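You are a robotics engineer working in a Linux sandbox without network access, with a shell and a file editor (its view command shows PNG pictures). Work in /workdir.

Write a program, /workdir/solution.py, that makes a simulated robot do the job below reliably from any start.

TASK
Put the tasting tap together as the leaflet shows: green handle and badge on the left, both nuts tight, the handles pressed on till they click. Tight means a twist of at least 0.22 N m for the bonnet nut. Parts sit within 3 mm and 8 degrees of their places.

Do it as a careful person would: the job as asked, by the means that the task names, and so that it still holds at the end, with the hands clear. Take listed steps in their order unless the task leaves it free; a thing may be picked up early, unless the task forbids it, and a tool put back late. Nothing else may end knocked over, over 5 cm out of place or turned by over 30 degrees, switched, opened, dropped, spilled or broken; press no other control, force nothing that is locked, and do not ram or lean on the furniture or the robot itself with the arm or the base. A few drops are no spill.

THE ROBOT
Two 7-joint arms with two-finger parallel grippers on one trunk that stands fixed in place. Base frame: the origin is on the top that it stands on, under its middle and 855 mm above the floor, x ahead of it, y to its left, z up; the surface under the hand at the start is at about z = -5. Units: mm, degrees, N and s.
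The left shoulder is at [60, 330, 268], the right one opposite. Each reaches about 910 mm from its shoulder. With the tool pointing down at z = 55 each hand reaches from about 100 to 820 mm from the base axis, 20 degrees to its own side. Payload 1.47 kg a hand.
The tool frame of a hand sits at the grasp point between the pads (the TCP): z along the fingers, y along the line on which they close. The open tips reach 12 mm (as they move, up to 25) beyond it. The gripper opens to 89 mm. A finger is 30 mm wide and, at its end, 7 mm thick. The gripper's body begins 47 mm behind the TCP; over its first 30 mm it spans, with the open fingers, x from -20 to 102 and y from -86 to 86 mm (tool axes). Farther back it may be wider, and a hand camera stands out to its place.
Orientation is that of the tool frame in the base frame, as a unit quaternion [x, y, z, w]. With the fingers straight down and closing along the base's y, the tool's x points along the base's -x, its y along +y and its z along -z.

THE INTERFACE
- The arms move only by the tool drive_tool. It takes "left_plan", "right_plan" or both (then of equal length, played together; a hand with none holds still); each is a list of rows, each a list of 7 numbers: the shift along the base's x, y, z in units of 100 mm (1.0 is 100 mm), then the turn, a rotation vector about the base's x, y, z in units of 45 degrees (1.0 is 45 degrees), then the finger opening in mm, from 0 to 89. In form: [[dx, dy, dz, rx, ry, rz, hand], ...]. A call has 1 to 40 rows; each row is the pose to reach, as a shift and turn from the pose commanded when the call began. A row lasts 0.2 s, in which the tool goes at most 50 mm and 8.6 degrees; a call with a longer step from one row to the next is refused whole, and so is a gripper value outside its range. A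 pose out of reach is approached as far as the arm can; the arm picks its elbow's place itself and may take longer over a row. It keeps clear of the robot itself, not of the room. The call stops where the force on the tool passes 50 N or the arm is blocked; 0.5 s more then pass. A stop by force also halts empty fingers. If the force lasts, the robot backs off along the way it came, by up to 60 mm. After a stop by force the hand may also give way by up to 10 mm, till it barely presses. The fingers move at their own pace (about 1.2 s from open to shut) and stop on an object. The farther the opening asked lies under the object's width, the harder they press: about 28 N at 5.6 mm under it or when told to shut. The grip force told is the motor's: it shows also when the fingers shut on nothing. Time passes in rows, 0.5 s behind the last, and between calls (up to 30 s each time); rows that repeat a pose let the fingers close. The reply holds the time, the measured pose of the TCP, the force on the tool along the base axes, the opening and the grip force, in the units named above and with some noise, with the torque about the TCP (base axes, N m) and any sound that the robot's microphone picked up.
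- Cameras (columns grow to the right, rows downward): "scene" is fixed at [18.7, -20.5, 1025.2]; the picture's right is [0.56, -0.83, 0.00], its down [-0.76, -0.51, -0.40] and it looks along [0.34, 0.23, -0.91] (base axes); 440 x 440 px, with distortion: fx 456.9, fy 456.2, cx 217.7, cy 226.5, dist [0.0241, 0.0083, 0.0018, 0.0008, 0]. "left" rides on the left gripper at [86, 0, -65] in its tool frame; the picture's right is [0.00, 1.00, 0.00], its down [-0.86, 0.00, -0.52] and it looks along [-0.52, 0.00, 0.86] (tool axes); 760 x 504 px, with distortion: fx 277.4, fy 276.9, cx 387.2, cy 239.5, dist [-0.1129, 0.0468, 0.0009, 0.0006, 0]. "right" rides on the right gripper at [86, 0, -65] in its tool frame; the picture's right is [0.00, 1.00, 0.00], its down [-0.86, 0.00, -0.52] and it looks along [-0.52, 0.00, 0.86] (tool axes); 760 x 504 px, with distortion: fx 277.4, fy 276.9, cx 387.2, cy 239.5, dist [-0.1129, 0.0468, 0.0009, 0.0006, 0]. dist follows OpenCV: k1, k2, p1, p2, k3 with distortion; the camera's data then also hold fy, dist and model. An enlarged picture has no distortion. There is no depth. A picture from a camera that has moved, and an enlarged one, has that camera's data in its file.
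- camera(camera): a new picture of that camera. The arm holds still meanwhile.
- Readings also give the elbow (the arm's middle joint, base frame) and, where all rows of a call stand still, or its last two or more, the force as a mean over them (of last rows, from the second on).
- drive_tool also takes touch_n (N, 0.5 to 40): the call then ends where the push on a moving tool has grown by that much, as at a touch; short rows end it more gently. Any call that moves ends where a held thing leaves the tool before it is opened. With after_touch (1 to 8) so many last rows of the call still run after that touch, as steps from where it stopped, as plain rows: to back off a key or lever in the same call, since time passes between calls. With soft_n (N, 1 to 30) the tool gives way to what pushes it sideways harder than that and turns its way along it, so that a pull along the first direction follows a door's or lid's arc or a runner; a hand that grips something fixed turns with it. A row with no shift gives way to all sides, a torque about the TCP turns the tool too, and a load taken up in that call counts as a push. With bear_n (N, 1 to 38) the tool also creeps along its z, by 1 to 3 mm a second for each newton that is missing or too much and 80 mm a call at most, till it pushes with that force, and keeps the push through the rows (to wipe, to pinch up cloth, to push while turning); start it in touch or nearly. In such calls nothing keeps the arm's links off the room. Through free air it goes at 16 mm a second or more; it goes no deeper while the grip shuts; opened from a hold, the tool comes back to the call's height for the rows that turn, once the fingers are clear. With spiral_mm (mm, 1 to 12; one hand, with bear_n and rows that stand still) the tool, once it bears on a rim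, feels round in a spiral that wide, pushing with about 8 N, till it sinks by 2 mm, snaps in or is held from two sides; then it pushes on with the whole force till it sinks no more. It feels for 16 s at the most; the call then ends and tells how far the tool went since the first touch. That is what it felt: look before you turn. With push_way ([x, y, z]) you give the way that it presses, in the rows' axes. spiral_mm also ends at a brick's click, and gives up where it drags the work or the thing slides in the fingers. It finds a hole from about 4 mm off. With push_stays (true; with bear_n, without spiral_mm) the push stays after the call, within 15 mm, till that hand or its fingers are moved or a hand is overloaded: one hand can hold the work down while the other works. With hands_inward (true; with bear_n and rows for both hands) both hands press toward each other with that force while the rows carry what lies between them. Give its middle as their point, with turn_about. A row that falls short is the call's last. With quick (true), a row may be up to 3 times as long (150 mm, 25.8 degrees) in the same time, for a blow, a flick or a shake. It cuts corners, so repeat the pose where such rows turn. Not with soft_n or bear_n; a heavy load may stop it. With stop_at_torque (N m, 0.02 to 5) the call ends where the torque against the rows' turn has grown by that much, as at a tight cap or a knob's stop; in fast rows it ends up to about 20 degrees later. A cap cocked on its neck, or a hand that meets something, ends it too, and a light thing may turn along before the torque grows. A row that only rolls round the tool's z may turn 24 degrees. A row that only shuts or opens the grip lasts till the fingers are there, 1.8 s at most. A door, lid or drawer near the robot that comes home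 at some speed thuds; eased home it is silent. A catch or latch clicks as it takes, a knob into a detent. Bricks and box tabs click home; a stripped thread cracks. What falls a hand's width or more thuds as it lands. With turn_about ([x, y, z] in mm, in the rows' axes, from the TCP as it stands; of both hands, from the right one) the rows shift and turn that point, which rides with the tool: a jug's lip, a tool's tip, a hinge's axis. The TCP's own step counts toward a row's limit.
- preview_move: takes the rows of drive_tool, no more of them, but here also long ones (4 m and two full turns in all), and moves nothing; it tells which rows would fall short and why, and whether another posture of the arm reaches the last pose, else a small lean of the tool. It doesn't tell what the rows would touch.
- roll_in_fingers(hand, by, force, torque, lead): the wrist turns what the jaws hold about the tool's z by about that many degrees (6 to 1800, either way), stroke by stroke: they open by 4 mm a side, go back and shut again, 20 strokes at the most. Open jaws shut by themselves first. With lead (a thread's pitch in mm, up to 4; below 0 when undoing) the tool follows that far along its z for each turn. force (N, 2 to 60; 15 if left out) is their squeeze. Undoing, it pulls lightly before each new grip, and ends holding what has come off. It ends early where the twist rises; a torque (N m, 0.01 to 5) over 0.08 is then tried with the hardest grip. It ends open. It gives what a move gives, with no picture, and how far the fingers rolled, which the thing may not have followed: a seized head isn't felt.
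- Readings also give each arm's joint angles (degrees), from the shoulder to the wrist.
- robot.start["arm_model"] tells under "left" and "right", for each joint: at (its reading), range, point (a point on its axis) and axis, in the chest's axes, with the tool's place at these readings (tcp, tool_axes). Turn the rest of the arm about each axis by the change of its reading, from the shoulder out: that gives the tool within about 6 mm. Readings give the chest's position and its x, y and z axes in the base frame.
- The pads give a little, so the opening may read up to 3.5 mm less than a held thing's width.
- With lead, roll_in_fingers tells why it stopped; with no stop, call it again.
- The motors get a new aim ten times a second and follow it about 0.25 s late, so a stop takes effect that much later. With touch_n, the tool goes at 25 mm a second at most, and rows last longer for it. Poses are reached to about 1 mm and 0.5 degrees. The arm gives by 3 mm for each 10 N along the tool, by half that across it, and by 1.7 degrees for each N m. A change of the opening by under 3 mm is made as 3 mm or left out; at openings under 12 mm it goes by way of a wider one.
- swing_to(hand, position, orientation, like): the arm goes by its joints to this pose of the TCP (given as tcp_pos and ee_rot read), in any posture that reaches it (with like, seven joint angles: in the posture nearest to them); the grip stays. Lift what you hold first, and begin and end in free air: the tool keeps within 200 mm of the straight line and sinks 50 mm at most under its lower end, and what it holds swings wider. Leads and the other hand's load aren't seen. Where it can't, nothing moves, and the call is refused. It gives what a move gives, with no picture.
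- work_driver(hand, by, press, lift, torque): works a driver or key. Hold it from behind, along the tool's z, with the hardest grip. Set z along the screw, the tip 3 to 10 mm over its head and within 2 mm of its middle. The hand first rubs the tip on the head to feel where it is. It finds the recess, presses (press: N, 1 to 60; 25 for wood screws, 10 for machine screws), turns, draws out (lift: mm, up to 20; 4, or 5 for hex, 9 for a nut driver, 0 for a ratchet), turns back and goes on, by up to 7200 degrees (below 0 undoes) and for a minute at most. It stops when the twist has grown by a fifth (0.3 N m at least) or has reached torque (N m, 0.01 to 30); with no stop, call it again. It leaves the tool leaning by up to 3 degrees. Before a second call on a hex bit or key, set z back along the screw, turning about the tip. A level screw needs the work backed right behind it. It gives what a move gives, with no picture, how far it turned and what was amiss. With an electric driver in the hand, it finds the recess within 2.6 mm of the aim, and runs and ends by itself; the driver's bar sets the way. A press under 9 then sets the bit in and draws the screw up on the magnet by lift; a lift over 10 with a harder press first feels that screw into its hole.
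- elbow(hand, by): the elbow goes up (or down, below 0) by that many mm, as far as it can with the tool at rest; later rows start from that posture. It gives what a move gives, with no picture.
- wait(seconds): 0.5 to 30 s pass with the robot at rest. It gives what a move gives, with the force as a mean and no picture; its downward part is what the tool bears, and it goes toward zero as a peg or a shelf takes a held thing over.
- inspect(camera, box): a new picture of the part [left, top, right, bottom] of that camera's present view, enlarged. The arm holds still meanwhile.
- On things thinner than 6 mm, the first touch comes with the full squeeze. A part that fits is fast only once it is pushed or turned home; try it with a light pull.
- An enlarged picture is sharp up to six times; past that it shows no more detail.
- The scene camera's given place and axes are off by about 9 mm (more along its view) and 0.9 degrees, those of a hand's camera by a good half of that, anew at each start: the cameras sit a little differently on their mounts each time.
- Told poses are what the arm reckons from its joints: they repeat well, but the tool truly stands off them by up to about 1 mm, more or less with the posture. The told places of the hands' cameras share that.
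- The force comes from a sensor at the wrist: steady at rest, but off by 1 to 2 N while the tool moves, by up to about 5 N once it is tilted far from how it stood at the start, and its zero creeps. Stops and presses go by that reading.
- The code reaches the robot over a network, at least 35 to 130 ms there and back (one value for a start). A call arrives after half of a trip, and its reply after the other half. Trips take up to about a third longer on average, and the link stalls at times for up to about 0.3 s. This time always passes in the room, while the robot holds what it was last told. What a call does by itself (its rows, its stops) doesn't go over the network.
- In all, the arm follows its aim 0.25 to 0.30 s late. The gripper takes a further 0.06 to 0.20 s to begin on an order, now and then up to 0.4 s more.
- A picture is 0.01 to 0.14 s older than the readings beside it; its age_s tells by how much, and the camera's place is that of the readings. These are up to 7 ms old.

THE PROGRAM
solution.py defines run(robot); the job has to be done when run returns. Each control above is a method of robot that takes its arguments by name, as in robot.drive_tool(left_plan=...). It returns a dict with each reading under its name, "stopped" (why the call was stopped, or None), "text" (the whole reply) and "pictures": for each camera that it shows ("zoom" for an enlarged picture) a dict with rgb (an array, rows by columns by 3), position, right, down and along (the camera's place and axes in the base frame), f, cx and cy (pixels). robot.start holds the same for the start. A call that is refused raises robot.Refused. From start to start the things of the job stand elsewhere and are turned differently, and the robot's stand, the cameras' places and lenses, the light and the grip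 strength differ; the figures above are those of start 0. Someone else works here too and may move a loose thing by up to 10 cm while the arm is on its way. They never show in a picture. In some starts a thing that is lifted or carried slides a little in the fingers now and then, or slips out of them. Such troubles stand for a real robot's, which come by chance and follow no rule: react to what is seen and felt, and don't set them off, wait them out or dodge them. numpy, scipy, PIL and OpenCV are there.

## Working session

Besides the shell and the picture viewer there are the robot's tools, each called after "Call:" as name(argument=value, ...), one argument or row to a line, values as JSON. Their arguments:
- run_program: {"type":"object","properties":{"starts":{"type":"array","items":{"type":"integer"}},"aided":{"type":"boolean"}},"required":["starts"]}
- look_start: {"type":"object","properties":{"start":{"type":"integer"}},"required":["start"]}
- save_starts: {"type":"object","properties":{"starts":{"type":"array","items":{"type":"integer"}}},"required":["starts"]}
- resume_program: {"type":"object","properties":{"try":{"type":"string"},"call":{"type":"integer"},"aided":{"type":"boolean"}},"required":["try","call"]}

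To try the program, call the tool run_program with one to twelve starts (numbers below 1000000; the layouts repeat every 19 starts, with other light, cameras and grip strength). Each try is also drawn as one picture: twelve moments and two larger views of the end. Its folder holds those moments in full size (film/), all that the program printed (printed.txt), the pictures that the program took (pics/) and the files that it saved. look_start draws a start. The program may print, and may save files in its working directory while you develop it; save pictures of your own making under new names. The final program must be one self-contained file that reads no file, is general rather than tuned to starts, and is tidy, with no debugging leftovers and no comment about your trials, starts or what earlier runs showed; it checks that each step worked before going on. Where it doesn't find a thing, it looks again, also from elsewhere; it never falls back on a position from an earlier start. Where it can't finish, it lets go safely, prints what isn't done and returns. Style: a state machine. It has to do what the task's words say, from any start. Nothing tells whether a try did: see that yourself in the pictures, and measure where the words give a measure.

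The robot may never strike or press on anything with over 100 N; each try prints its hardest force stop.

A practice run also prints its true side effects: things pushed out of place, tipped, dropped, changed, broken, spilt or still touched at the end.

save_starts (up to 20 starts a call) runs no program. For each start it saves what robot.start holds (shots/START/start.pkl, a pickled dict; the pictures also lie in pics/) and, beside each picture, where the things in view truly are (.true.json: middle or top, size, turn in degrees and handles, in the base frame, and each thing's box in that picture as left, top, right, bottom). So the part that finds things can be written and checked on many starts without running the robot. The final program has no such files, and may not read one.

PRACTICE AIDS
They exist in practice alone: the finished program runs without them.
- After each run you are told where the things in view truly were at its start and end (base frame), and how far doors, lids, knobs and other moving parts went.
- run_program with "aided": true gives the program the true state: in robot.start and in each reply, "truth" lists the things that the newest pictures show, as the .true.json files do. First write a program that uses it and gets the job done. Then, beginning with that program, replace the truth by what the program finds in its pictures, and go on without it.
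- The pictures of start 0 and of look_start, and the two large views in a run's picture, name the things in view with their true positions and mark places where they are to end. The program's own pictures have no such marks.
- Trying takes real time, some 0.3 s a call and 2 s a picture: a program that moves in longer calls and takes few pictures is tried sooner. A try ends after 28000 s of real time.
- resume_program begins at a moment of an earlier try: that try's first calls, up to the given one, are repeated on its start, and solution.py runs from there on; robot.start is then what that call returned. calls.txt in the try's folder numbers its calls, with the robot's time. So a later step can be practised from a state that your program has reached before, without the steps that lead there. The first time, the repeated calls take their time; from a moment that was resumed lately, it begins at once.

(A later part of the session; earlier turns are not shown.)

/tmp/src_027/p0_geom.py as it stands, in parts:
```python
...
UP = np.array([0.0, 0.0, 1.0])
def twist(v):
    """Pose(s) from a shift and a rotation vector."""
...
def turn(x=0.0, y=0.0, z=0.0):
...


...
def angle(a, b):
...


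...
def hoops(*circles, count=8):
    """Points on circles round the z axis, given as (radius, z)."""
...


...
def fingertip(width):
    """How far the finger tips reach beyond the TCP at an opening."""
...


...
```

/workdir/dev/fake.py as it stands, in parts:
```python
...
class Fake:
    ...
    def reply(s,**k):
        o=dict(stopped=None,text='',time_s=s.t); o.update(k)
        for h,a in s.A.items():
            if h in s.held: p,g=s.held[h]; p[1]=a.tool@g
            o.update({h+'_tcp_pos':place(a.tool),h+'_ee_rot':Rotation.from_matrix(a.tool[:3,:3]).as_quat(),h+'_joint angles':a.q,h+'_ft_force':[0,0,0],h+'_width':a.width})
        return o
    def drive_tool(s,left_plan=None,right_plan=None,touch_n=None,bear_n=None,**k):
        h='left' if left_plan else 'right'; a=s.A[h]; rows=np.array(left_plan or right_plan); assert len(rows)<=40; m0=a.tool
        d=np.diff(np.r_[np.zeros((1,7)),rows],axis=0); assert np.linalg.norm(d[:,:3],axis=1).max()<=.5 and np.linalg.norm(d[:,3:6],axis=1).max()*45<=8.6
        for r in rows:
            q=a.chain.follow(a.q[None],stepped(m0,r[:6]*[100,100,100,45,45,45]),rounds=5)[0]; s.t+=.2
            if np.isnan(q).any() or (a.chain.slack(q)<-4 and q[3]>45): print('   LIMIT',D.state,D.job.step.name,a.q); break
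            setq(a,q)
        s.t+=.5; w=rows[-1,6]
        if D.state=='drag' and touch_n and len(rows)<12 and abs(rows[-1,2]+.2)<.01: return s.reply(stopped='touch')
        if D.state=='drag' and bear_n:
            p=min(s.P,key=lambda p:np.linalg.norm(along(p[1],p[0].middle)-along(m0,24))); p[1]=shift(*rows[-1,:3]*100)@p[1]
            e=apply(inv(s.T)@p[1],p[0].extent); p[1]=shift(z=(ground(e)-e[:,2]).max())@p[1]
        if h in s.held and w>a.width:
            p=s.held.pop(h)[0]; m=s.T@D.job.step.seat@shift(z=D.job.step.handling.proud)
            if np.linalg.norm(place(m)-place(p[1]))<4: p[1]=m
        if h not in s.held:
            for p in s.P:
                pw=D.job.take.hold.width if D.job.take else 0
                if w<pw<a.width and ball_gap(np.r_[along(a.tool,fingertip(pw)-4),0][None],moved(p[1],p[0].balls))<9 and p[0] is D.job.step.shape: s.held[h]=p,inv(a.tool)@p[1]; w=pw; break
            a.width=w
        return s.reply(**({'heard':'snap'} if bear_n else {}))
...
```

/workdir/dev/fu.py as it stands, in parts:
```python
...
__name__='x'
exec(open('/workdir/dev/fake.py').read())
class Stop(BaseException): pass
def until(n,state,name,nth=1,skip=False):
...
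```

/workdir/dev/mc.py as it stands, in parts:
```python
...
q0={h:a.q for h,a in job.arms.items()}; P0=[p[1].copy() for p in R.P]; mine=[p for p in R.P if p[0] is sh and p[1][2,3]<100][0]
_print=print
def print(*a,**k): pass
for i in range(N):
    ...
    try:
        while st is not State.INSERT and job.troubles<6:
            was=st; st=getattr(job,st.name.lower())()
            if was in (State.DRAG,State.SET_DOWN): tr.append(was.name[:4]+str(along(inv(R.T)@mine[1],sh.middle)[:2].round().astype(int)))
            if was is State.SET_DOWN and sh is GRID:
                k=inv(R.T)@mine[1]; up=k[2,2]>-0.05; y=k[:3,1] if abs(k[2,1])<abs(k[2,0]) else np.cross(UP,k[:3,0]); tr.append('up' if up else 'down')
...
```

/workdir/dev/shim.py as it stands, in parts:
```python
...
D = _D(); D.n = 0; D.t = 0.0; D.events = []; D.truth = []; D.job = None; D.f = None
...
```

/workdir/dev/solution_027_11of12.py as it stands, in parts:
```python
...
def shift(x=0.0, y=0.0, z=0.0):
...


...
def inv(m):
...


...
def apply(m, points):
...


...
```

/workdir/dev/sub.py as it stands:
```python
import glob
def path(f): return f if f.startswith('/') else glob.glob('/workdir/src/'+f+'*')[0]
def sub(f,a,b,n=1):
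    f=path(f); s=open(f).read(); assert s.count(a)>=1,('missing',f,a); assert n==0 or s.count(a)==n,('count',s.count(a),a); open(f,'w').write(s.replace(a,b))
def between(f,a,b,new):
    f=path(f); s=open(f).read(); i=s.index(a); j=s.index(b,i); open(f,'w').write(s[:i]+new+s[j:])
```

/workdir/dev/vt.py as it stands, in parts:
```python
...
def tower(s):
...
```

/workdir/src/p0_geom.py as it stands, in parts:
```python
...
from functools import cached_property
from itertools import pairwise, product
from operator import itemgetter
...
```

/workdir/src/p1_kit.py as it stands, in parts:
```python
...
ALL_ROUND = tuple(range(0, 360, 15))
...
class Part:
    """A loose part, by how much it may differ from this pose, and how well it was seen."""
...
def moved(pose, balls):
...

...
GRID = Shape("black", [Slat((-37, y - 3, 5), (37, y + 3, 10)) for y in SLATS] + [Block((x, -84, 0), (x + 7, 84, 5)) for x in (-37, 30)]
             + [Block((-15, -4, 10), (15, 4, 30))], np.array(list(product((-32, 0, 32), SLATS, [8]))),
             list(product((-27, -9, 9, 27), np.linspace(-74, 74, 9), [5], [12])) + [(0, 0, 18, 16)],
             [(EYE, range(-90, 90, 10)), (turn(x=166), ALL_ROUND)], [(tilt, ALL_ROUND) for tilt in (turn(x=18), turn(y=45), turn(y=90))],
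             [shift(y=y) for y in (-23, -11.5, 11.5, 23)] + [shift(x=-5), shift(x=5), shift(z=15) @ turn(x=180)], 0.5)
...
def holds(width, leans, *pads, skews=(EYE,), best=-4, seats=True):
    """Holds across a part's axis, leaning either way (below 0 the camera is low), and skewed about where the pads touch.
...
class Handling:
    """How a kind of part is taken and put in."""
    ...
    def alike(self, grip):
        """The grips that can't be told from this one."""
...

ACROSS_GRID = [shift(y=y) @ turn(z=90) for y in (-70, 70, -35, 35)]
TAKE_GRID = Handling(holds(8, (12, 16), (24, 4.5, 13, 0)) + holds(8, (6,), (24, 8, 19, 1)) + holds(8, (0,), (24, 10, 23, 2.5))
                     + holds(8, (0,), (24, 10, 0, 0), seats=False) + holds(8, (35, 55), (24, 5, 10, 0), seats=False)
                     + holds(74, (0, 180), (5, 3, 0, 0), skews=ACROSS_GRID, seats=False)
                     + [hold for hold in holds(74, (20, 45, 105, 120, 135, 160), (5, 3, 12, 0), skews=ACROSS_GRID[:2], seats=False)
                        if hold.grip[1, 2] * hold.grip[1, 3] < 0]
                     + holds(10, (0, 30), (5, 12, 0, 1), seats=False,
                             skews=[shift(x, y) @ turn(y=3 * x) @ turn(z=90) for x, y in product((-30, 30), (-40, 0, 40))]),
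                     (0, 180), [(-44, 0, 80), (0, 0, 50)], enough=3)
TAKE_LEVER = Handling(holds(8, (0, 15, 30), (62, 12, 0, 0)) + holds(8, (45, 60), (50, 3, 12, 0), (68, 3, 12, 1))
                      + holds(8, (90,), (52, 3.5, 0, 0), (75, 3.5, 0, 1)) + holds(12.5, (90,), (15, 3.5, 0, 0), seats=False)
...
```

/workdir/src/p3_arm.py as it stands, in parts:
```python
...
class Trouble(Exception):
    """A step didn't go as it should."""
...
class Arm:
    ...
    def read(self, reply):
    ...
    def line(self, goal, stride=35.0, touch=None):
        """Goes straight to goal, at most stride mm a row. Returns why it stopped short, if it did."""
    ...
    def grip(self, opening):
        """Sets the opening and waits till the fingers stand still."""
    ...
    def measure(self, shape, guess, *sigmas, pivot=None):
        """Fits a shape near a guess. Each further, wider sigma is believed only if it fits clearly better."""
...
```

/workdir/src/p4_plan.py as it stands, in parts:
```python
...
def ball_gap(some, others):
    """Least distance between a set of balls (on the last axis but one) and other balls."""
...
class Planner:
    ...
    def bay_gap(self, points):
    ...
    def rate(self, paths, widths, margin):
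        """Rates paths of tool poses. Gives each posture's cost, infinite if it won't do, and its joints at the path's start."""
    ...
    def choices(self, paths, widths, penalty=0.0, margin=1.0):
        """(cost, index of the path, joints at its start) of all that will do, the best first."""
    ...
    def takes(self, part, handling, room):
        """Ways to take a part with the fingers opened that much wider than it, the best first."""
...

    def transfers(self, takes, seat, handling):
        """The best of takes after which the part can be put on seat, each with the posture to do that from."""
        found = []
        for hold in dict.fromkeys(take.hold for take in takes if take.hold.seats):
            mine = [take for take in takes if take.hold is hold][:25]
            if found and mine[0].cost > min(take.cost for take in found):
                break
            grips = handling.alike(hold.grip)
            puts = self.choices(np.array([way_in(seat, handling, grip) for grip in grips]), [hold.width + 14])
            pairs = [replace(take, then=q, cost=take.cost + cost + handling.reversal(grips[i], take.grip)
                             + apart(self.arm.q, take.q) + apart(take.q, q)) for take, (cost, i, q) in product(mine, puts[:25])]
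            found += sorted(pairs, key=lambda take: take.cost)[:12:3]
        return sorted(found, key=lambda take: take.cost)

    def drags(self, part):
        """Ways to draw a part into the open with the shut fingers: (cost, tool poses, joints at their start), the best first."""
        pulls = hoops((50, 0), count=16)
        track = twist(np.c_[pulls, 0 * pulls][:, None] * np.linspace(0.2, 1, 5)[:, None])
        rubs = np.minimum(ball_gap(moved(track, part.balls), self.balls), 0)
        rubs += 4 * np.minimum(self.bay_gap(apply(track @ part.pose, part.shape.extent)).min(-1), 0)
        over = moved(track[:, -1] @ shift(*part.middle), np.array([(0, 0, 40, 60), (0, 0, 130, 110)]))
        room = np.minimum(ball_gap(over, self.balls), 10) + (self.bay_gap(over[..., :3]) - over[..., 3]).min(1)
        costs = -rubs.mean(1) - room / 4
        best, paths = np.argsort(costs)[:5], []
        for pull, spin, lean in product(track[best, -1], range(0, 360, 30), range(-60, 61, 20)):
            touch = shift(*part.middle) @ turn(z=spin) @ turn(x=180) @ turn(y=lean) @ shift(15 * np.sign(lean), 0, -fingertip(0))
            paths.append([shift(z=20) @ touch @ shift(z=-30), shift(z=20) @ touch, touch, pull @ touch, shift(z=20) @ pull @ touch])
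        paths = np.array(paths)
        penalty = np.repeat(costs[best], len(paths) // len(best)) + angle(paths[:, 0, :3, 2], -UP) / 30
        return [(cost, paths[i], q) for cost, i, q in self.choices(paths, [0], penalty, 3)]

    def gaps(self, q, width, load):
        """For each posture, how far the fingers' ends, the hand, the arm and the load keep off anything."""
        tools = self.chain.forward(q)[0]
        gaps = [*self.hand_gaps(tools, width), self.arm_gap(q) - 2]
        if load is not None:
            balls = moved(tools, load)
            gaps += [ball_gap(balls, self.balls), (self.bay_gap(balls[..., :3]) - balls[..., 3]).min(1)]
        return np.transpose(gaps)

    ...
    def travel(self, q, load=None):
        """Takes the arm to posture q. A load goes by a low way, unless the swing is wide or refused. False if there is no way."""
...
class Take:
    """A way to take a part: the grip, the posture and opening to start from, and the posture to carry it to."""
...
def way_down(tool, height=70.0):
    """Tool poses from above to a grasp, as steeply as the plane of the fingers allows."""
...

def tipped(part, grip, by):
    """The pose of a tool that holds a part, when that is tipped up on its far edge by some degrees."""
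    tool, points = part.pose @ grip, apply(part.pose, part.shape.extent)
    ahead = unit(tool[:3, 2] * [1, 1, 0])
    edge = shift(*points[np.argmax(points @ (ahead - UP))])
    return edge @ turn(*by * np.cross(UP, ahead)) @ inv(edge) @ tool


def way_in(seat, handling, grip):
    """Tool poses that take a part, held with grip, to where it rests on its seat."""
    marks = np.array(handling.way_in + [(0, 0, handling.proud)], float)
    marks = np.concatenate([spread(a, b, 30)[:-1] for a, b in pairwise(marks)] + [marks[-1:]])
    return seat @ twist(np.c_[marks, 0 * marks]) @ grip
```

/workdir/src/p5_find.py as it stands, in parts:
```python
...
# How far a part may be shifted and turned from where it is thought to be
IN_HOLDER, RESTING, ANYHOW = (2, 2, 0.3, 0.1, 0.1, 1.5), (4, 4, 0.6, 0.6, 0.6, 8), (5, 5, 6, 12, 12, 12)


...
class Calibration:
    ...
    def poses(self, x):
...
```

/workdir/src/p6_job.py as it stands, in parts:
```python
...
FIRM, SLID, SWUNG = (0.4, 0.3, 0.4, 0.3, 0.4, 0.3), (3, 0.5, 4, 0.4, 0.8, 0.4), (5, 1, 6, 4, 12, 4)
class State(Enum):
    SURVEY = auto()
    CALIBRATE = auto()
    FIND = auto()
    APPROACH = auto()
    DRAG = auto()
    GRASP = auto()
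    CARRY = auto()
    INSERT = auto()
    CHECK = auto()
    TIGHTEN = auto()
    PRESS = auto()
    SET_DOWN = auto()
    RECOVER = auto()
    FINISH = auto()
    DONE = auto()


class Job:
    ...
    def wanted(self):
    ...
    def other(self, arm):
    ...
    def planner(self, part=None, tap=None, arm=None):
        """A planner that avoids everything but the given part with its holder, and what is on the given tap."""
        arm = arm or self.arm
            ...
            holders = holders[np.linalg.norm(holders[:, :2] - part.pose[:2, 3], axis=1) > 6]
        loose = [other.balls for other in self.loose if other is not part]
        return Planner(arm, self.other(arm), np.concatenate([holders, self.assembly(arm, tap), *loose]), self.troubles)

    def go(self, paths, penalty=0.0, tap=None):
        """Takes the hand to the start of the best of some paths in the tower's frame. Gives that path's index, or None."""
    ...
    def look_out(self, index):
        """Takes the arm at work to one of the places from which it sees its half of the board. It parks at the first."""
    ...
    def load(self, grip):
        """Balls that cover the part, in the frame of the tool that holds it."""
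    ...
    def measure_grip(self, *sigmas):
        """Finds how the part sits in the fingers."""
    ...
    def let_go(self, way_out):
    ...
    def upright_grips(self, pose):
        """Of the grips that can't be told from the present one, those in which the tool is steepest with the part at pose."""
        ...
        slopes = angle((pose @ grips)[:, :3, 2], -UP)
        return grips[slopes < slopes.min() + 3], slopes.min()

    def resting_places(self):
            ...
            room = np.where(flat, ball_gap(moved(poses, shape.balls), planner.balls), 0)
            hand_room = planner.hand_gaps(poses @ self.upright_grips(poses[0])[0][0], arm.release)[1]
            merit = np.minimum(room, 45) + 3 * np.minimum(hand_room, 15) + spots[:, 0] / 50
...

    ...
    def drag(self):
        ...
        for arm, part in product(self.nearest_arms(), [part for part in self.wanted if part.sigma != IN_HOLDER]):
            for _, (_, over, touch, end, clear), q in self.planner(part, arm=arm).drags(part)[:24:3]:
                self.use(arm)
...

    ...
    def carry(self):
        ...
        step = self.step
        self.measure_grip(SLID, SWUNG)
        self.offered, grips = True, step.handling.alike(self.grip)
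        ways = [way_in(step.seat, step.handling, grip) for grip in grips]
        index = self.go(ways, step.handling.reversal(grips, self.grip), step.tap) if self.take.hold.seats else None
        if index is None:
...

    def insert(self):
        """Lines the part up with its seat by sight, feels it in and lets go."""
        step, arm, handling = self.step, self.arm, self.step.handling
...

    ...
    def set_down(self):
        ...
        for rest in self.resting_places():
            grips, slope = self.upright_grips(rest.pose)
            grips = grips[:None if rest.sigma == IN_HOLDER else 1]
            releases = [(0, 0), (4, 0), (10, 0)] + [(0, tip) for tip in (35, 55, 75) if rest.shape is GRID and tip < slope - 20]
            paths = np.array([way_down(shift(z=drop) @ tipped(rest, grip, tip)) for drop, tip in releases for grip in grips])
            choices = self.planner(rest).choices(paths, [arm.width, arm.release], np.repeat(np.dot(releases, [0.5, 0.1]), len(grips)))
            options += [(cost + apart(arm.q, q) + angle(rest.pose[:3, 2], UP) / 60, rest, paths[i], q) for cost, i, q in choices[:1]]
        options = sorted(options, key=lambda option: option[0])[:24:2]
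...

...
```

```bash
cd /workdir && sed -i 's/was=st; st=getattr/was=st; D.state=st.name.lower(); log("STATE",D.state); st=getattr/' dev/mc.py && cat > /tmp/t1.py <<'E'
import sys; A=sys.argv[1:]; sys.argv=sys.argv[:1]
exec(open('/workdir/dev/fu.py').read())
for n in map(int,A):
  for name in ('green badge','white badge'):
    job=until(n,'approach',name,skip=True); st=job.step; H=st.handling; part=job.wanted[0]
    for arm in job.arms.values():
        pl=job.planner(part,st.tap,arm); hs=[h for h in H.holds if h.width==47]
        ways=np.array([way_in(arm.tower@st.seat,H,g) for h in hs for g in H.alike(h.grip)])
        ch=pl.choices(ways,[61]); ok=sorted({i for _,i,_ in ch})
        import collections
        print(n,name,arm.side,dict(collections.Counter(int(round(np.degrees(np.arctan2((inv(arm.tower)@ways[i,-1])[0,2],np.hypot(*(inv(arm.tower)@ways[i,-1])[1:3,2]))))) for i in ok)),flush=True)
E
(python /tmp/t1.py 9 12 1 > /tmp/m1.txt 2>&1 & python /tmp/t1.py 4 7 15 >/tmp/m2.txt 2>&1; wait); cat /tmp/m1.txt /tmp/m2.txt
```

```text
9 green badge right {55: 17, 40: 18, -40: 8, 70: 5}
9 green badge left {40: 24, -40: 17, 55: 17, 70: 5}
9 white badge right {-40: 8, 55: 4, 40: 8, 70: 1}
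9 white badge left {55: 4, 40: 8}
12 green badge right {55: 17, 40: 18, -40: 8, 70: 5}
12 green badge left {40: 24, -40: 17, 55: 17, 70: 5}
12 white badge right {-40: 8, 55: 4, 40: 8, 70: 1}
12 white badge left {55: 4, 40: 8, 70: 1}
1 green badge right {55: 17, 40: 18, 70: 5}
1 green badge left {-40: 22, 40: 21, 55: 13, 70: 2}
1 white badge right {55: 3, 40: 8, -40: 5, 70: 1}
1 white badge left {55: 4, 40: 8, -40: 4, 70: 1}
4 green badge right {55: 17, 40: 18, 70: 5, -40: 3}
4 green badge left {40: 24, -40: 17, 55: 17, 70: 5}
4 white badge right {-40: 8, 55: 4, 40: 8, 70: 1}
4 white badge left {55: 4, 40: 8, 70: 1}
7 green badge right {40: 18, 55: 15, 70: 4}
7 green badge left {-40: 21, 55: 5, 40: 18}
7 white badge right {55: 3, 40: 8, -40: 3, 70: 1}
7 white badge left {-40: 8, 55: 4, 40: 8, 70: 1}
15 green badge right {55: 17, 40: 18, 70: 5, -40: 5}
15 green badge left {40: 23, -40: 21, 55: 17, 70: 5}
15 white badge right {-40: 8, 55: 4, 40: 8, 70: 1}
15 white badge left {55: 4, 40: 8, -40: 4, 70: 1}
```

```bash
cd /workdir && sed -e 's/^_print=print/_print=print\n_pr=Job.prospect\ndef pr(s,p):\n    r=_pr(s,p); _print("  prospect",_rel(p.pose),round(r,1)); return r\nJob.prospect=pr\n_g=Job.grasp\ndef g_(s):\n    _print("  take",_rel(s.take.part.pose),s.take.hold.width,s.take.hold.seats,s.take.then is not None,_rel(s.arm.tool@turn(x=180))); return _g(s)\nJob.grasp=g_/' -e 's/job.troubles<6/job.troubles<2/' dev/mc.py > /tmp/mc2.py; (I=1 python /tmp/mc2.py 9 'white badge' 14 1 10 200 -230 -60 > /tmp/m1.txt 2>&1; I=0 python dev/mc.py 4 'green handle' 24 1 -90 200 -300 0 ; tail -8 /tmp/fake/u/log.txt | cut -c1-200 ); cat /tmp/m1.txt
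```

```text
0 [ 185 -206    4] @152 FAIL stopped on its way (None) 5s
[51 69s]   fit COLLARS (-30.0,-0.0,176.0 tilt 0.0@0 x@0) moved [0. 0. 0.] e1.00 c1.00 s1.00
[52 71s]     swing l (-46.2,-32.3,279.9 tilt 22.4@-117 x@60) q [ 56  -4   0 114 -19  84 123] F [0 0 0] w 40.0  dq 0 
[54 72s]   fit COLLARS (-30.0,-0.0,176.0 tilt 0.0@0 x@0) moved [0. 0. 0.] e1.00 c1.00 s1.00
[55 74s]     swing l (-77.3,15.8,272.9 tilt 31.6@162 x@121) q [  5 -60  42 156  32  47 152] F [0 0 0] w 40.0  dq 0 
[57 74s]   fit COLLARS (-30.0,-0.0,176.0 tilt 0.0@0 x@0) moved [0. 0. 0.] e1.00 c1.00 s1.00
[58 77s]     swing l (-40.0,95.0,400.0 tilt 0.0@-161 x@165) q [-43 -45  42 112  29 103 165] F [0 0 0] w 40.0  dq 0 
[61 81s]     swing l (30.0,185.0,400.0 tilt 0.0@99 x@10) q [-15 -23  20 110   8  92  16] F [0 0 0] w 40.0  dq 0 
[64 84s]     swing l (20.0,250.0,400.0 tilt 0.0@145 x@90) q [  1 -25   0 113   0  92  94] F [0 0 0] w 40.0  dq 0 
  take (129.3,-230.3,4.0 tilt 90.0@145 x@145) 47 True False (94.1,-195.4,95.6 tilt 0.0@-149 x@-80)
  prospect (-49.6,-220.0,4.0 tilt 90.0@180 x@180) 50
  prospect (-145.0,-179.8,4.0 tilt 90.0@-30 x@-30) 18.3
  prospect (-115.0,-240.2,4.0 tilt 90.0@30 x@30) 13.4
  prospect (-130.4,-220.0,4.0 tilt 90.0@-0 x@-0) 13.5
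  prospect (-125.0,-199.8,4.0 tilt 90.0@-30 x@-30) 17.6
  prospect (-90.0,-179.6,4.0 tilt 90.0@-90 x@-90) 50
  prospect (-69.8,-255.0,4.0 tilt 90.0@120 x@120) 50
  take (-115.0,-240.2,2.5 tilt 90.0@30 x@112) 47 True False (-83.9,-220.0,96.9 tilt 20.0@-0 x@180)
1 [  96 -207    4] @145 SET_[ -80 -220] LOOP 17s
```

```bash
cd /workdir && python - <<'E'
exec(open('/workdir/dev/sub.py').read())
sub('/workdir/dev/mc.py',"            if was is State.SET_DOWN and sh is GRID:","            if was is State.SET_DOWN: mine[1]=shift(z=-apply(inv(R.T)@mine[1],sh.extent)[:,2].min())@mine[1]\n            if was is State.SET_DOWN and sh is GRID:")
sub('/workdir/dev/mc.py',"job=until(n,","D.f=open(f'/tmp/mc_{n}.txt','w'); job=until(n,")
E
I=0 python dev/mc.py 4 'green handle' 24 1 -90 200 -300 0 ; tail -14 /tmp/mc_4.txt | cut -c1-200
```

```text
0 [ 185 -206    4] @152 FAIL stopped on its way (None) 5s
[43 60s]   fit COLLARS (-30.0,-0.0,176.0 tilt 0.0@0 x@0) moved [0. 0. 0.] e1.00 c1.00 s1.00
[44 65s]     swing l (-30.0,54.5,299.8 tilt 35.0@90 x@84) q [ 16 -35   0 144  37  63  89] F [0 0 0] w 40.0  dq 0 
[45 66s]     drive l (-30.0,54.5,269.8 tilt 35.0@90 x@84) q [ 17 -34   0 148  39  59  86] F [0 0 0] w 40.0   
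[47 66s]   fit COLLARS (-30.0,-0.0,176.0 tilt 0.0@0 x@0) moved [0. 0. 0.] e1.00 c1.00 s1.00
[48 68s]     swing l (-69.9,16.0,306.7 tilt 26.9@158 x@28) q [ 27 -46  19 149   3  50  70] F [0 0 0] w 40.0  dq 0 
[49 69s]     drive l (-69.9,16.0,276.7 tilt 26.9@158 x@28) q [ 27 -45  20 154   4  45  70] F [0 0 0] w 40.0   
[51 69s]   fit COLLARS (-30.0,-0.0,176.0 tilt 0.0@0 x@0) moved [0. 0. 0.] e1.00 c1.00 s1.00
[52 71s]     swing l (-46.2,-32.3,279.9 tilt 22.4@-117 x@60) q [ 56  -4   0 114 -19  84 123] F [0 0 0] w 40.0  dq 0 
[54 72s]   fit COLLARS (-30.0,-0.0,176.0 tilt 0.0@0 x@0) moved [0. 0. 0.] e1.00 c1.00 s1.00
[55 74s]     swing l (-77.3,15.8,272.9 tilt 31.6@162 x@121) q [  5 -60  42 156  32  47 152] F [0 0 0] w 40.0  dq 0 
[57 74s]   fit COLLARS (-30.0,-0.0,176.0 tilt 0.0@0 x@0) moved [0. 0. 0.] e1.00 c1.00 s1.00
[58 77s]     swing l (-40.0,95.0,400.0 tilt 0.0@-161 x@165) q [-43 -45  42 112  29 103 165] F [0 0 0] w 40.0  dq 0 
[61 81s]     swing l (30.0,185.0,400.0 tilt 0.0@99 x@10) q [-15 -23  20 110   8  92  16] F [0 0 0] w 40.0  dq 0 
[64 84s]     swing l (20.0,250.0,400.0 tilt 0.0@145 x@90) q [  1 -25   0 113   0  92  94] F [0 0 0] w 40.0  dq 0 
```

```bash
cd /workdir && sed -i 's/^def print(\*a,\*\*k): pass/def print(*a,**k): _print(*a,**(k or dict(file=D.f)))/' dev/mc.py; I=0 python dev/mc.py 4 'green handle' 24 1 -90 200 -300 0 ; tail -9 /tmp/mc_4.txt | cut -c1-200
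```

```text
0 [ 185 -206    4] @152 FAIL stopped on its way (None) 5s
[83 100s]   fit HANDLE_green (233.6,-231.8,69.8 tilt 86.0@152 x@152) moved [0. 0. 0.] e1.00 c1.00 s1.00
[83 100s]   fit HANDLE_green (233.6,-231.8,69.8 tilt 86.0@152 x@152) moved [0. 0. 0.] e1.00 c1.00 s1.00
[84 102s]     drive r (189.4,-208.7,420.2 tilt 0.0@-162 x@-28) q [ 21  28   0  47   0 105  46] F [0 0 0] w 26.5   
[85 104s]     swing r (70.0,-200.0,410.0 tilt 0.0@-2 x@-0) q [-16  -2  42  88   1  93  23] F [0 0 0] w 26.5  dq 0 
[86 106s]     swing r (112.0,-92.0,325.5 tilt 15.8@-124 x@-26) q [-30   5  65 103   2  61  57] F [0 0 0] w 26.5  dq 0 
[87 108s]     swing r (96.5,3.1,305.9 tilt 36.1@-119 x@-51) q [-44  12  88 118   4  28  90] F [0 0 0] w 26.5  dq 0 
[88 110s]     swing r (-38.4,43.0,454.2 tilt 86.0@-120 x@-120) q [-71  25 134 147   6 -36 158] F [0 0 0] w 26.5  dq 0 
   LIMIT carry green handle [-59.2  17.8 116.8 151.1  -4.  -47.9 166.6]
[89 111s]     drive r (-38.4,43.0,394.2 tilt 86.0@-120 x@-120) q [-59  18 117 151  -4 -48 167] F [0 0 0] w 26.5   
```

```bash
cd /workdir && python - <<'E'
exec(open('/workdir/dev/sub.py').read())
sub('/workdir/dev/mc.py','''; st=getattr(job,st.name.lower())()''','''
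            try: st=getattr(job,st.name.lower())()
            except Trouble as e: tr.append(str(e)[-14:].replace(' ','_')); job.troubles+=1; st=State.FIND if was is State.DRAG else State.RECOVER; continue''')
E
(timeout 560 python dev/mc.py 9 'white badge' 26 1 10 200 -230 -40 > /tmp/m1.txt 2>&1 &  V=1 timeout 560 python dev/mc.py 5 'drip grid' 14 1 -200 110 130 330 > /tmp/m2.txt 2>&1; wait); cat /tmp/m1.txt /tmp/m2.txt | cut -c1-200
```

```text
0 [ 190 -171   -5] @152 DRAG[ 197 -220] SET_[ -90 -220] ok 19s
3 [ 38 -74  16] @-114 s_out_of_reach s_out_of_reach s_out_of_reach s_out_of_reach s_out_of_reach s_out_of_reach LOOP 3s
12 [ 193 -154   -5] @106 DRAG[ 218 -197] SET_[ -80 -220] ok 18s
14 [  82 -134    4] @6 DRAG[  39 -159] ok 2s
18 [ 24 -47  16] @-166 s_out_of_reach s_out_of_reach s_out_of_reach s_out_of_reach s_out_of_reach s_out_of_reach LOOP 4s
22 [  32 -162    4] @34 DRAG[  39 -211] SET_[ -90 -220] ok 19s
25 [  63 -125    4] @-159 DRAG[  50 -174] SET_[-100 -200] ok 17s
0 [ 57 212  22] @108 SET_[ 50 200] down SET_[ 60 200] down SET_[ 60 200] down SET_[ 60 200] down SET_[ 50 200] down LOOP 18s
1 [ 61 208  22] @-99 SET_[ 50 200] down SET_[ 60 200] down SET_[ 60 200] down SET_[ 60 200] down SET_[ 50 200] down LOOP 18s
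2 [ 74 193  22] @-82 DRAG[ 81 243] DRAG[ 89 292] DRAG[ 81 243] DRAG[ 89 292] DRAG[ 81 243] DRAG[ 89 292] LOOP 6s
3 [ 71 214  22] @-60 drip_grid_down drip_grid_down drip_grid_down LOOP 7s
4 [ 77 184  22] @-95 DRAG[ 65 233] SET_[ 50 200] down SET_[ 60 200] down SET_[ 60 200] down SET_[ 50 200] down LOOP 17s
5 [ 67 211  22] @-37 SET_[ 60 220] down SET_[ 60 220] down SET_[ 60 220] down SET_[ 60 220] down SET_[ 60 220] down LOOP 17s
6 [ 56 253  22] @94 SET_[ 50 200] down SET_[ 60 200] down SET_[ 60 200] down SET_[ 60 200] down SET_[ 50 200] down LOOP 18s
7 [ 65 252  22] @-99 SET_[ 60 220] down SET_[ 60 220] down SET_[ 60 220] down SET_[ 60 220] down SET_[ 60 220] down LOOP 17s
8 [ 77 219  22] @64 DRAG[ 84 269] DRAG[ 77 219] DRAG[ 84 269] DRAG[ 77 219] DRAG[ 84 269] DRAG[ 77 219] LOOP 6s
9 [ 51 202  22] @75 SET_[ 50 200] down SET_[ 60 200] down SET_[ 60 200] down SET_[ 60 200] down SET_[ 50 200] down LOOP 17s
10 [ 94 239  22] @73 DRAG[ 81 288] DRAG[ 74 238] DRAG[ 81 288] DRAG[ 74 238] DRAG[ 81 288] DRAG[ 74 238] LOOP 6s
11 [ 45 242  22] @105 DRAG[ 70 285] SET_[ 50 200] down SET_[ 60 200] down SET_[ 60 200] down SET_[ 50 200] down LOOP 15s
12 [ 91 238  22] @-93 DRAG[ 78 287] SET_[ 50 200] down SET_[ 60 200] down SET_[ 60 200] down SET_[ 50 200] down LOOP 16s
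13 [ 95 206  22] @75 DRAG[ 65 247] SET_[ 50 200] down SET_[ 60 200] down SET_[ 60 200] down SET_[ 50 200] down LOOP 16s
```

```bash
cd /workdir
cat > /tmp/e3.py <<'E'
exec(open('/workdir/dev/sub.py').read())
between('p4_plan.py','    def drags(self','    def gaps(self','''    def pulls(self, part, handling):
        """A few shifts that get a part into the open without rubbing on much, if possible to where it can be taken."""
        pulls = hoops((20, 0), (50, 0), count=16)
        track = twist(np.c_[pulls, 0 * pulls][:, None] * np.linspace(0.2, 1, 5)[:, None])
        rubs = -np.minimum(ball_gap(moved(track, part.balls), self.balls), 0).mean(1)
        rubs -= 4 * np.minimum(self.bay_gap(apply(track @ part.pose, part.shape.extent)).min(-1), 0).mean(1)
        over = moved(track[:, -1] @ shift(*part.middle), np.array([(0, 0, 40, 60), (0, 0, 130, 110)]))
        room = np.minimum(ball_gap(over, self.balls), 10) + (self.bay_gap(over[..., :3]) - over[..., 3]).min(1)
        pulls = [track[i, -1] for i in np.argsort(rubs - room / 4) if rubs[i] < rubs.min() + 3]
        return list(islice((pull for pull in pulls if self.takes(replace(part, pose=pull @ part.pose), handling, 20)), 4)) or pulls[:4]

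    def drags(self, part, handling):
        """Ways to draw a part along with the shut fingers, the best first: tool poses, and the joints at their start."""
        paths = []
        for pull, way, lean, spin in product(self.pulls(part, handling), range(0, 360, 30), (15, 35, 50, 62), range(0, 360, 90)):
            tilt = turn(z=way) @ turn(x=180 - lean) @ turn(z=spin)
            touch = shift(*part.middle) @ tilt @ shift(*np.sign(tilt[2, :2].round(3)) * (15, 7), -fingertip(0))
            paths.append([shift(z=18) @ touch @ shift(z=-40), shift(z=18) @ touch, touch, pull @ touch, shift(z=18) @ pull @ touch])
        paths = np.array(paths)
        return [(paths[i], q) for _, i, q in self.choices(paths, [0], angle(paths[:, 0, :3, 2], -UP) / 30)]

''')
between('p4_plan.py','def tipped(','def way_in(','')
sub('p4_plan.py','''            grips = handling.alike(hold.grip)
            puts = self.choices(np.array([way_in(seat, handling, grip) for grip in grips]), [hold.width + 14])
''','''            grips, puts = handling.alike(hold.grip), self.puts(hold, seat, handling)
''')
sub('p4_plan.py','''    def transfers(self''','''    def puts(self, hold, seat, handling):
        """The choices for putting a part on seat with a hold."""
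        return self.choices(np.array([way_in(seat, handling, grip) for grip in handling.alike(hold.grip)]), [hold.width + 14])

    def transfers(self''')
sub('p0_geom.py','import pairwise, product','import islice, pairwise, product')
between('p1_kit.py','ACROSS_GRID =','TAKE_LEVER','''TAKE_GRID = Handling(holds(8, (12, 16), (24, 4.5, 13, 0)) + holds(8, (6,), (24, 8, 19, 1)) + holds(8, (0,), (24, 10, 23, 2.5))
                     + holds(8, (0,), (24, 10, 0, 0), seats=False) + holds(8, (35, 55), (24, 5, 10, 0), seats=False)
                     + holds(74, (0, 180), (5, 8, 0, 0), (5, 3, 0, 2), seats=False,
                             skews=[shift(y=y) @ turn(z=90) for y in range(-60, 61, 30)]),
                     (0, 180), [(-44, 0, 80), (0, 0, 50)], enough=3)
''')
sub('p6_job.py','''for _, (_, over, touch, end, clear), q in self.planner(part, arm=arm).drags(part)[:24:3]:''','''for (_, over, touch, end, clear), q in self.planner(part, arm=arm).drags(part, self.step.handling)[:24:3]:''')
sub('p6_job.py','''            releases = [(0, 0), (4, 0), (10, 0)] + [(0, tip) for tip in (35, 55, 75) if rest.shape is GRID and tip < slope - 20]
            paths = np.array([way_down(shift(z=drop) @ tipped(rest, grip, tip)) for drop, tip in releases for grip in grips])
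            choices = self.planner(rest).choices(paths, [arm.width, arm.release], np.repeat(np.dot(releases, [0.5, 0.1]), len(grips)))
''','''            paths = np.array([way_down(shift(z=height) @ rest.pose @ grip) for height in (0, 4, 10) for grip in grips])
            choices = self.planner(rest).choices(paths, [arm.width, arm.release], np.repeat([0, 2, 5], len(grips)))
''')
sub('p6_job.py','''            grips, slope = self.upright_grips(rest.pose)
            grips = grips[:None if rest.sigma == IN_HOLDER else 1]
''','''            grips = self.upright_grips(rest.pose)[:None if rest.sigma == IN_HOLDER else 1]
''')
sub('p6_job.py',"return grips[slopes < slopes.min() + 3], slopes.min()","return grips[slopes < slopes.min() + 3]")
sub('p6_job.py',"self.upright_grips(poses[0])[0][0]","self.upright_grips(poses[0])[0]")
sub('p6_job.py','''    INSERT = auto()
''','''    HAND_OVER = auto()
    INSERT = auto()
''')
sub('p6_job.py','''        self.measure_grip(SLID, SWUNG)
''','''        self.measure_grip(SLID, SWUNG)
        if step.shape is GRID and self.grip[2, 2] > 0:
            return State.HAND_OVER
''')
sub('p6_job.py','''    def insert(self):
''','''    def hand_over(self):
        """Passes a part that is held from below to the other hand, which takes it with a grip that suits the seat."""
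        step, handling, giver, taker = self.step, self.step.handling, self.arm, self.other(self.arm)
        planner = self.planner(arm=taker)
        suited = [hold for hold in handling.holds if hold.seats and planner.puts(hold, taker.tower @ step.seat, handling)]
        offers = [shift(x, y, z) @ turn(x=90 * giver.sign) @ turn(z=spin) for x, y, z, spin in product((-30, 50), (-100, 0), (330, 400), ALL_ROUND[::3])]
        options = [(offer, hold, grip) for offer, hold in product(offers, suited or handling.holds[:1]) for grip in handling.alike(hold.grip)]
        paths = [[offer @ inv(self.grip) @ grip @ shift(z=z) for z in (-70, 0)] for offer, _, grip in options]
        costs, joints = planner.rate(taker.tower @ np.array(paths), [30], 5)
        index = self.go([[offer, offer @ shift(z=-90)] for offer, _, _ in options], costs.min(1) + [hold.cost for _, hold, _ in options])
        part, planner = Part(step.shape, taker.tower @ inv(giver.tower) @ giver.tool @ inv(self.grip), OFFERED), self.planner(arm=taker)
        planner.balls = np.r_[planner.balls, part.balls]
        taker.grip(30)
        if index is None or not planner.travel(joints[index, costs[index].argmin()]):
            raise Trouble(f"the hands find no way to pass the {step.name}")
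        (_, hold, grip), start = options[index], taker.aim
        for distance in (25, 0):
            fit = taker.measure(step.shape, part.pose, part.sigma)
            if not fit.good or taker.line(fit.pose @ grip @ shift(z=-distance), 3, touch=4):
                break
        else:
            taker.grip(handling.squeeze)
        if abs(taker.width - hold.width) > 3:
            taker.grip(30)
            taker.line(start, 15)
            raise Trouble(f"the {taker.side} hand doesn't get hold of the {step.name}")
        try:
            self.let_go([giver.aim @ shift(z=-90)])
            self.look_out(0)
        finally:
            self.arm, self.holding, self.grip, self.take = taker, True, grip, replace(self.take, hold=hold)
        return State.CARRY

    def insert(self):
''')
sub('p5_find.py','''IN_HOLDER, RESTING, ANYHOW = (2, 2, 0.3, 0.1, 0.1, 1.5), (4, 4, 0.6, 0.6, 0.6, 8), (5, 5, 6, 12, 12, 12)
''','''IN_HOLDER, RESTING = (2, 2, 0.3, 0.1, 0.1, 1.5), (4, 4, 0.6, 0.6, 0.6, 8)
OFFERED, ANYHOW = (2, 2, 2, 3, 3, 3), (5, 5, 6, 12, 12, 12)
''')
sub('/workdir/dev/fake.py','abs(rows[-1,2]+.2)<.01','abs(rows[-1,2]+.18)<.005 and abs(rows[-1,:2]).max()<.01')
E
python /tmp/e3.py && ./build.sh
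(timeout 560 python dev/mc.py 9 'white badge' 14 1 -90 130 -110 20 > /tmp/m1.txt 2>&1 &  V=1 timeout 560 python dev/mc.py 5 'drip grid' 14 1 -200 110 130 330 > /tmp/m2.txt 2>&1; wait); cat /tmp/m1.txt /tmp/m2.txt | cut -c1-200; grep -A22 "STATE hand_over" /tmp/mc_5.txt | grep -v fit | head -22 | cut -c1-150
```

```text
1772 solution.py
0 [ 40 -76  16] @-58 DRAG[  65 -120] ok 3s
1 [ 22 -44  16] @-89 s_out_of_reach s_out_of_reach s_out_of_reach s_out_of_reach s_out_of_reach s_out_of_reach LOOP 13s
2 [-57  -3  25] @-114 DRAG[-106   10] SET_[ 60 240] SET_[ 70 280] ok 39s
3 [-43 -27  25] @-70 DRAG[-82   4] SET_[ 60 200] SET_[ 70 240] ok 41s
4 [-67 -28  25] @137 DRAG[-106    3] SET_[  90 -255] ok 9s
5 [-46  18  25] @-87 DRAG[-94  32] SET_[ 80 220] ok 21s
6 [ 75 -52  16] @75 s_out_of_reach s_out_of_reach s_out_of_reach s_out_of_reach s_out_of_reach s_out_of_reach LOOP 18s
9 [ 28 -51  16] @-15 s_out_of_reach s_out_of_reach s_out_of_reach s_out_of_reach s_out_of_reach s_out_of_reach LOOP 13s
10 [ 20 -55  16] @-153 s_out_of_reach s_out_of_reach s_out_of_reach s_out_of_reach s_out_of_reach s_out_of_reach LOOP 17s
11 [ 25 -48  16] @-165 s_out_of_reach s_out_of_reach s_out_of_reach s_out_of_reach s_out_of_reach s_out_of_reach LOOP 16s
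12 [-43  -9  25] @100 DRAG[-83  22] SET_[ -90 -220] ok 19s
0 [ 57 212  22] @108 _the_drip_grid _the_drip_grid _the_drip_grid _the_drip_grid SET_[ 50 200] down _the_drip_grid _the_drip_grid LOOP 16s
1 [ 61 208  22] @-99 DRAG[ 56 227] _the_drip_grid _the_drip_grid _the_drip_grid SET_[ 50 240] down _the_drip_grid _the_drip_grid LOOP 15s
2 [ 74 193  22] @-82 DRAG[ 57 204] _the_drip_grid _the_drip_grid _the_drip_grid SET_[ 50 200] down _the_drip_grid _the_drip_grid LOOP 16s
3 [ 71 214  22] @-60 _the_drip_grid _the_drip_grid _the_drip_grid _the_drip_grid SET_[ 60 220] down _the_drip_grid _the_drip_grid LOOP 16s
4 [ 77 184  22] @-95 DRAG[ 60 195] _the_drip_grid _the_drip_grid _the_drip_grid SET_[ 50 200] down _the_drip_grid _the_drip_grid LOOP 16s
5 [ 67 211  22] @-37 _the_drip_grid _the_drip_grid _the_drip_grid _the_drip_grid SET_[ 60 220] down _the_drip_grid _the_drip_grid LOOP 15s
6 [ 56 253  22] @94 _the_drip_grid _the_drip_grid _the_drip_grid _the_drip_grid SET_[ 60 220] down _the_drip_grid _the_drip_grid LOOP 13s
7 [ 65 252  22] @-99 _the_drip_grid _the_drip_grid _the_drip_grid _the_drip_grid SET_[ 60 220] down _the_drip_grid _the_drip_grid LOOP 16s
8 [ 77 219  22] @64 DRAG[ 65 235] _the_drip_grid _the_drip_grid _the_drip_grid SET_[ 60 220] down _the_drip_grid _the_drip_grid LOOP 15s
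9 [ 51 202  22] @75 _the_drip_grid _the_drip_grid _the_drip_grid _the_drip_grid SET_[ 60 220] down _the_drip_grid _the_drip_grid LOOP 15s
10 [ 94 239  22] @73 DRAG[ 64 279] _the_drip_grid _the_drip_grid _the_drip_grid SET_[ 60 220] down _the_drip_grid _the_drip_grid LOOP 17s
11 [ 45 242  22] @105 _the_drip_grid _the_drip_grid _the_drip_grid _the_drip_grid SET_[ 60 220] down _the_drip_grid _the_drip_grid LOOP 17s
12 [ 91 238  22] @-93 DRAG[ 73 249] _the_drip_grid _the_drip_grid _the_drip_grid SET_[ 50 200] down _the_drip_grid _the_drip_grid LOOP 17s
13 [ 95 206  22] @75 DRAG[ 47 194] _the_drip_grid _the_drip_grid _the_drip_grid SET_[ 60 220] down _the_drip_grid _the_drip_grid LOOP 17s
[84 110s] STATE hand_over
[85 113s]     drive l (39.7,264.4,448.8 tilt 14.0@-72 x@-72) q [-47 -30  35 102   3 106 -79] F [0 0 0] w 74   
[86 115s]     swing l (44.1,8.9,426.3 tilt 44.5@82 x@-49) q [-18 -26  23 118  54  86 -53] F [0 0 0] w 74  dq 0 
[87 117s]     swing l (50.0,-100.0,460.0 tilt 90.0@90 x@-0) q [ 10 -21  10 135 105  66 -26] F [0 0 0] w 74  dq 0 
[88 118s]     drive l (50.0,-100.0,400.0 tilt 90.0@90 x@-0) q [ 11 -17  10 140 108  68 -35] F [0 0 0] w 74   
[89 119s]     drive r (20.0,-280.0,400.0 tilt 0.0@-55 x@-90) q [ 20 -15   0 105   0  91 102] F [0 0 0] w 30.0   
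[90 119s]     drive r (20.0,-280.0,460.0 tilt 0.0@-156 x@-90) q [ 20 -12   0  91   0 101 102] F [0 0 0] w 30.0   
[91 123s]     swing r (34.9,-208.2,421.2 tilt 39.5@-72 x@8) q [ 10  -5  -2  98  37 100  -4] F [0 0 0] w 30.0  dq 0 
[92 126s]     swing r (110.0,-213.9,461.5 tilt 78.0@-90 x@90) q [   0    2   -5  105   75   99 -109] F [0 0 0] w 30.0  dq 0 
[93 126s]     drive r (110.0,-213.9,431.5 tilt 78.0@-90 x@90) q [   0    2   -5  108   74   98 -113] F [0 0 0] w 30.0   
[96 131s]     drive r (110.0,-169.9,422.1 tilt 78.0@-90 x@90) q [   3    1   -2  111   76   92 -113] F [0 0 0] w 30.0 {'touch_n': 4}  
[99 133s]     drive r (110.0,-145.5,416.9 tilt 78.0@-90 x@90) q [   5    1    0  112   78   88 -113] F [0 0 0] w 30.0 {'touch_n': 4}  
[100 134s]     drive r (110.0,-145.5,416.9 tilt 78.0@-90 x@90) q [   5    1    0  112   78   88 -113] F [0 0 0] w 0.0   
[101 135s]     drive r (110.0,-145.5,416.9 tilt 78.0@-90 x@90) q [   5    1    0  112   78   88 -113] F [0 0 0] w 30.0   
[102 137s]     drive r (110.0,-213.9,431.5 tilt 78.0@-90 x@90) q [   0    2   -5  108   74   98 -113] F [0 0 0] w 30.0   
[102 137s] STATE recover
[102 137s] STATE carry
[104 137s] STATE hand_over
[105 142s]     swing l (-30.0,-100.0,400.0 tilt 90.0@90 x@180) q [ 16 -32  13 151 114  63 147] F [0 0 0] w 74  dq 0 
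[106 143s]     drive r (110.0,-213.9,431.5 tilt 78.0@-90 x@90) q [   0    2   -5  108   74   98 -113] F [0 0 0] w 30.0   
[107 144s]     swing r (-90.0,-213.9,431.5 tilt 78.0@-90 x@90) q [  -2  -37  -10  143   67  102 -110] F [0 0 0] w 30.0  dq 0 
[110 149s]     drive r (-90.0,-169.9,422.1 tilt 78.0@-90 x@90) q [   0  -39   -4  147   73   96 -109] F [0 0 0] w 30.0 {'touch_n': 4}  
```

```bash
cd /workdir && cat > /tmp/e4.py <<'E'
exec(open('/workdir/dev/sub.py').read())
sub('p4_plan.py','(15, 35, 50, 62)','(15, 35, 50, 62, 72)')
sub('/workdir/dev/fake.py',"pw=D.job.take.hold.width if D.job.take else 0","pw=8 if D.state=='take_over' else D.job.take.hold.width if D.job.take else 0")
sub('/workdir/dev/fake.py',"            if h in s.held: p,g=s.held[h]; p[1]=a.tool@g","            if h in s.held and len(s.held)==1: p,g=s.held[h]; p[1]=a.tool@g")
sub('p6_job.py','''    HAND_OVER = auto()
''','''    HOLD_OUT = auto()
    TAKE_OVER = auto()
''')
sub('p6_job.py','State.HAND_OVER','State.HOLD_OUT')
between('p6_job.py','    def hand_over(','    def insert(','''    def hold_out(self):
        """Brings a part that is held from below face to face with the other hand, high over the tower."""
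        step, handling, giver, taker = self.step, self.step.handling, self.arm, self.other(self.arm)
        planner = self.planner(arm=taker)
        suited = [hold for hold in handling.holds if hold.seats and planner.puts(hold, taker.tower @ step.seat, handling)]
        meetings = [shift(x, y, z) @ turn(x=90 * giver.sign) @ turn(z=spin)
                    for x, y, z, spin in product((-30, 50), (-100, 0), (330, 400), range(0, 360, 45))]
        options = [(tool, hold, grip) for tool, hold in product(meetings, suited or handling.holds[:1]) for grip in handling.alike(hold.grip)]
        paths = [[tool @ inv(self.grip) @ grip @ shift(z=z) for z in (-70, 0)] for tool, _, grip in options]
        costs, joints = planner.rate(taker.tower @ np.array(paths), [30], 5)
        index = self.go([[tool @ shift(z=-90), tool] for tool, _, _ in options], costs.min(1) + [hold.cost for _, hold, _ in options])
        if index is None:
            raise Trouble(f"the hands find no place to pass the {step.name}")
        tool, hold, grip = options[index]
        part = Part(step.shape, taker.tower @ tool @ inv(self.grip), HELD_OUT)
        self.take = Take(0, taker, part, hold, grip, joints[index, costs[index].argmin()], 30)
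        taker.grip(self.take.opening)
        if not self.planner(arm=taker).travel(self.take.q) or giver.line(giver.tower @ tool, 15):
            raise Trouble("the hands don't get to each other")
        return State.TAKE_OVER

    def take_over(self):
        """The other hand measures the part that is held out and takes it; only then the first one lets go."""
        take, taker, start = self.take, self.take.arm, self.take.arm.aim
        for distance in (25, 0):
            fit = taker.measure(take.part.shape, take.part.pose, take.part.sigma)
            if not fit.good or taker.line(fit.pose @ take.grip @ shift(z=-distance), 3, touch=4):
                break
        else:
            taker.grip(self.step.handling.squeeze)
        if abs(taker.width - take.hold.width) > 3:
            taker.grip(take.opening)
            taker.line(start, 15)
            raise Trouble(f"the {taker.side} hand doesn't get hold of the {self.step.name}")
        try:
            self.let_go([self.arm.aim @ shift(z=-90)])
            self.look_out(0)
        finally:
            self.arm, self.holding, self.grip = taker, True, take.grip
        return State.CARRY

''')
sub('p5_find.py','OFFERED','HELD_OUT')
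sub('p6_job.py','''        loose = [other.balls for other in self.loose if other is not part]
''','''        loose = [other.balls for other in self.loose if other is not part]
        if self.holding and arm is not self.arm:
            loose.append(moved(self.arm.tool, self.load(self.grip)))
''')
E
python /tmp/e4.py && ./build.sh
(I='1 6 9 10' timeout 560 python dev/mc.py 9 'white badge' 14 1 -90 130 -110 20 > /tmp/m1.txt 2>&1; timeout 300 python dev/mc.py 4 'left lever' 14 1 -90 130 -20 110 >> /tmp/m1.txt 2>&1 ) &  for l in 5 7 9 2 0; do V=1 timeout 100 python dev/mc.py $l 'drip grid' 3 $l -200 110 130 330; done > /tmp/m2.txt 2>&1; wait; cat /tmp/m1.txt /tmp/m2.txt | cut -c1-120
```

```text
1783 solution.py
1 [ 22 -44  16] @-89 s_out_of_reach s_out_of_reach s_out_of_reach s_out_of_reach s_out_of_reach s_out_of_reach LOOP 14s
6 [ 75 -52  16] @75 s_out_of_reach s_out_of_reach s_out_of_reach s_out_of_reach s_out_of_reach s_out_of_reach LOOP 22s
9 [ 28 -51  16] @-15 s_out_of_reach s_out_of_reach s_out_of_reach s_out_of_reach s_out_of_reach s_out_of_reach LOOP 13s
10 [ 20 -55  16] @-153 s_out_of_reach s_out_of_reach s_out_of_reach s_out_of_reach s_out_of_reach s_out_of_reach LOOP 17
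0 [ 62 208  22] @87 ok 5s
1 [ 62 204  22] @-108 DRAG[ 57 223] ok 7s
2 [ 63 210  22] @109 ok 4s
0 [ 19 241  22] @-159 DRAG[ 36 252] ok 6s
1 [ 65 211  22] @-89 ok 5s
2 [ 98 229  22] @78 DRAG[ 78 232] ok 6s
0 [ 83 193  22] @94 ok 4s
1 [ 50 146  22] @179 DRAG[ 31 151] ok 5s
2 [ 96 256  22] @92 DRAG[ 76 253] ok 6s
0 [ 48 212  22] @91 ok 4s
1 [ 97 219  22] @80 DRAG[ 77 219] ok 6s
2 [ 76 202  22] @80 ok 4s
0 [ 51 228  22] @-94 ok 4s
1 [ 62 215  22] @-97 ok 4s
2 [ 78 247  22] @-76 ok 4s
```

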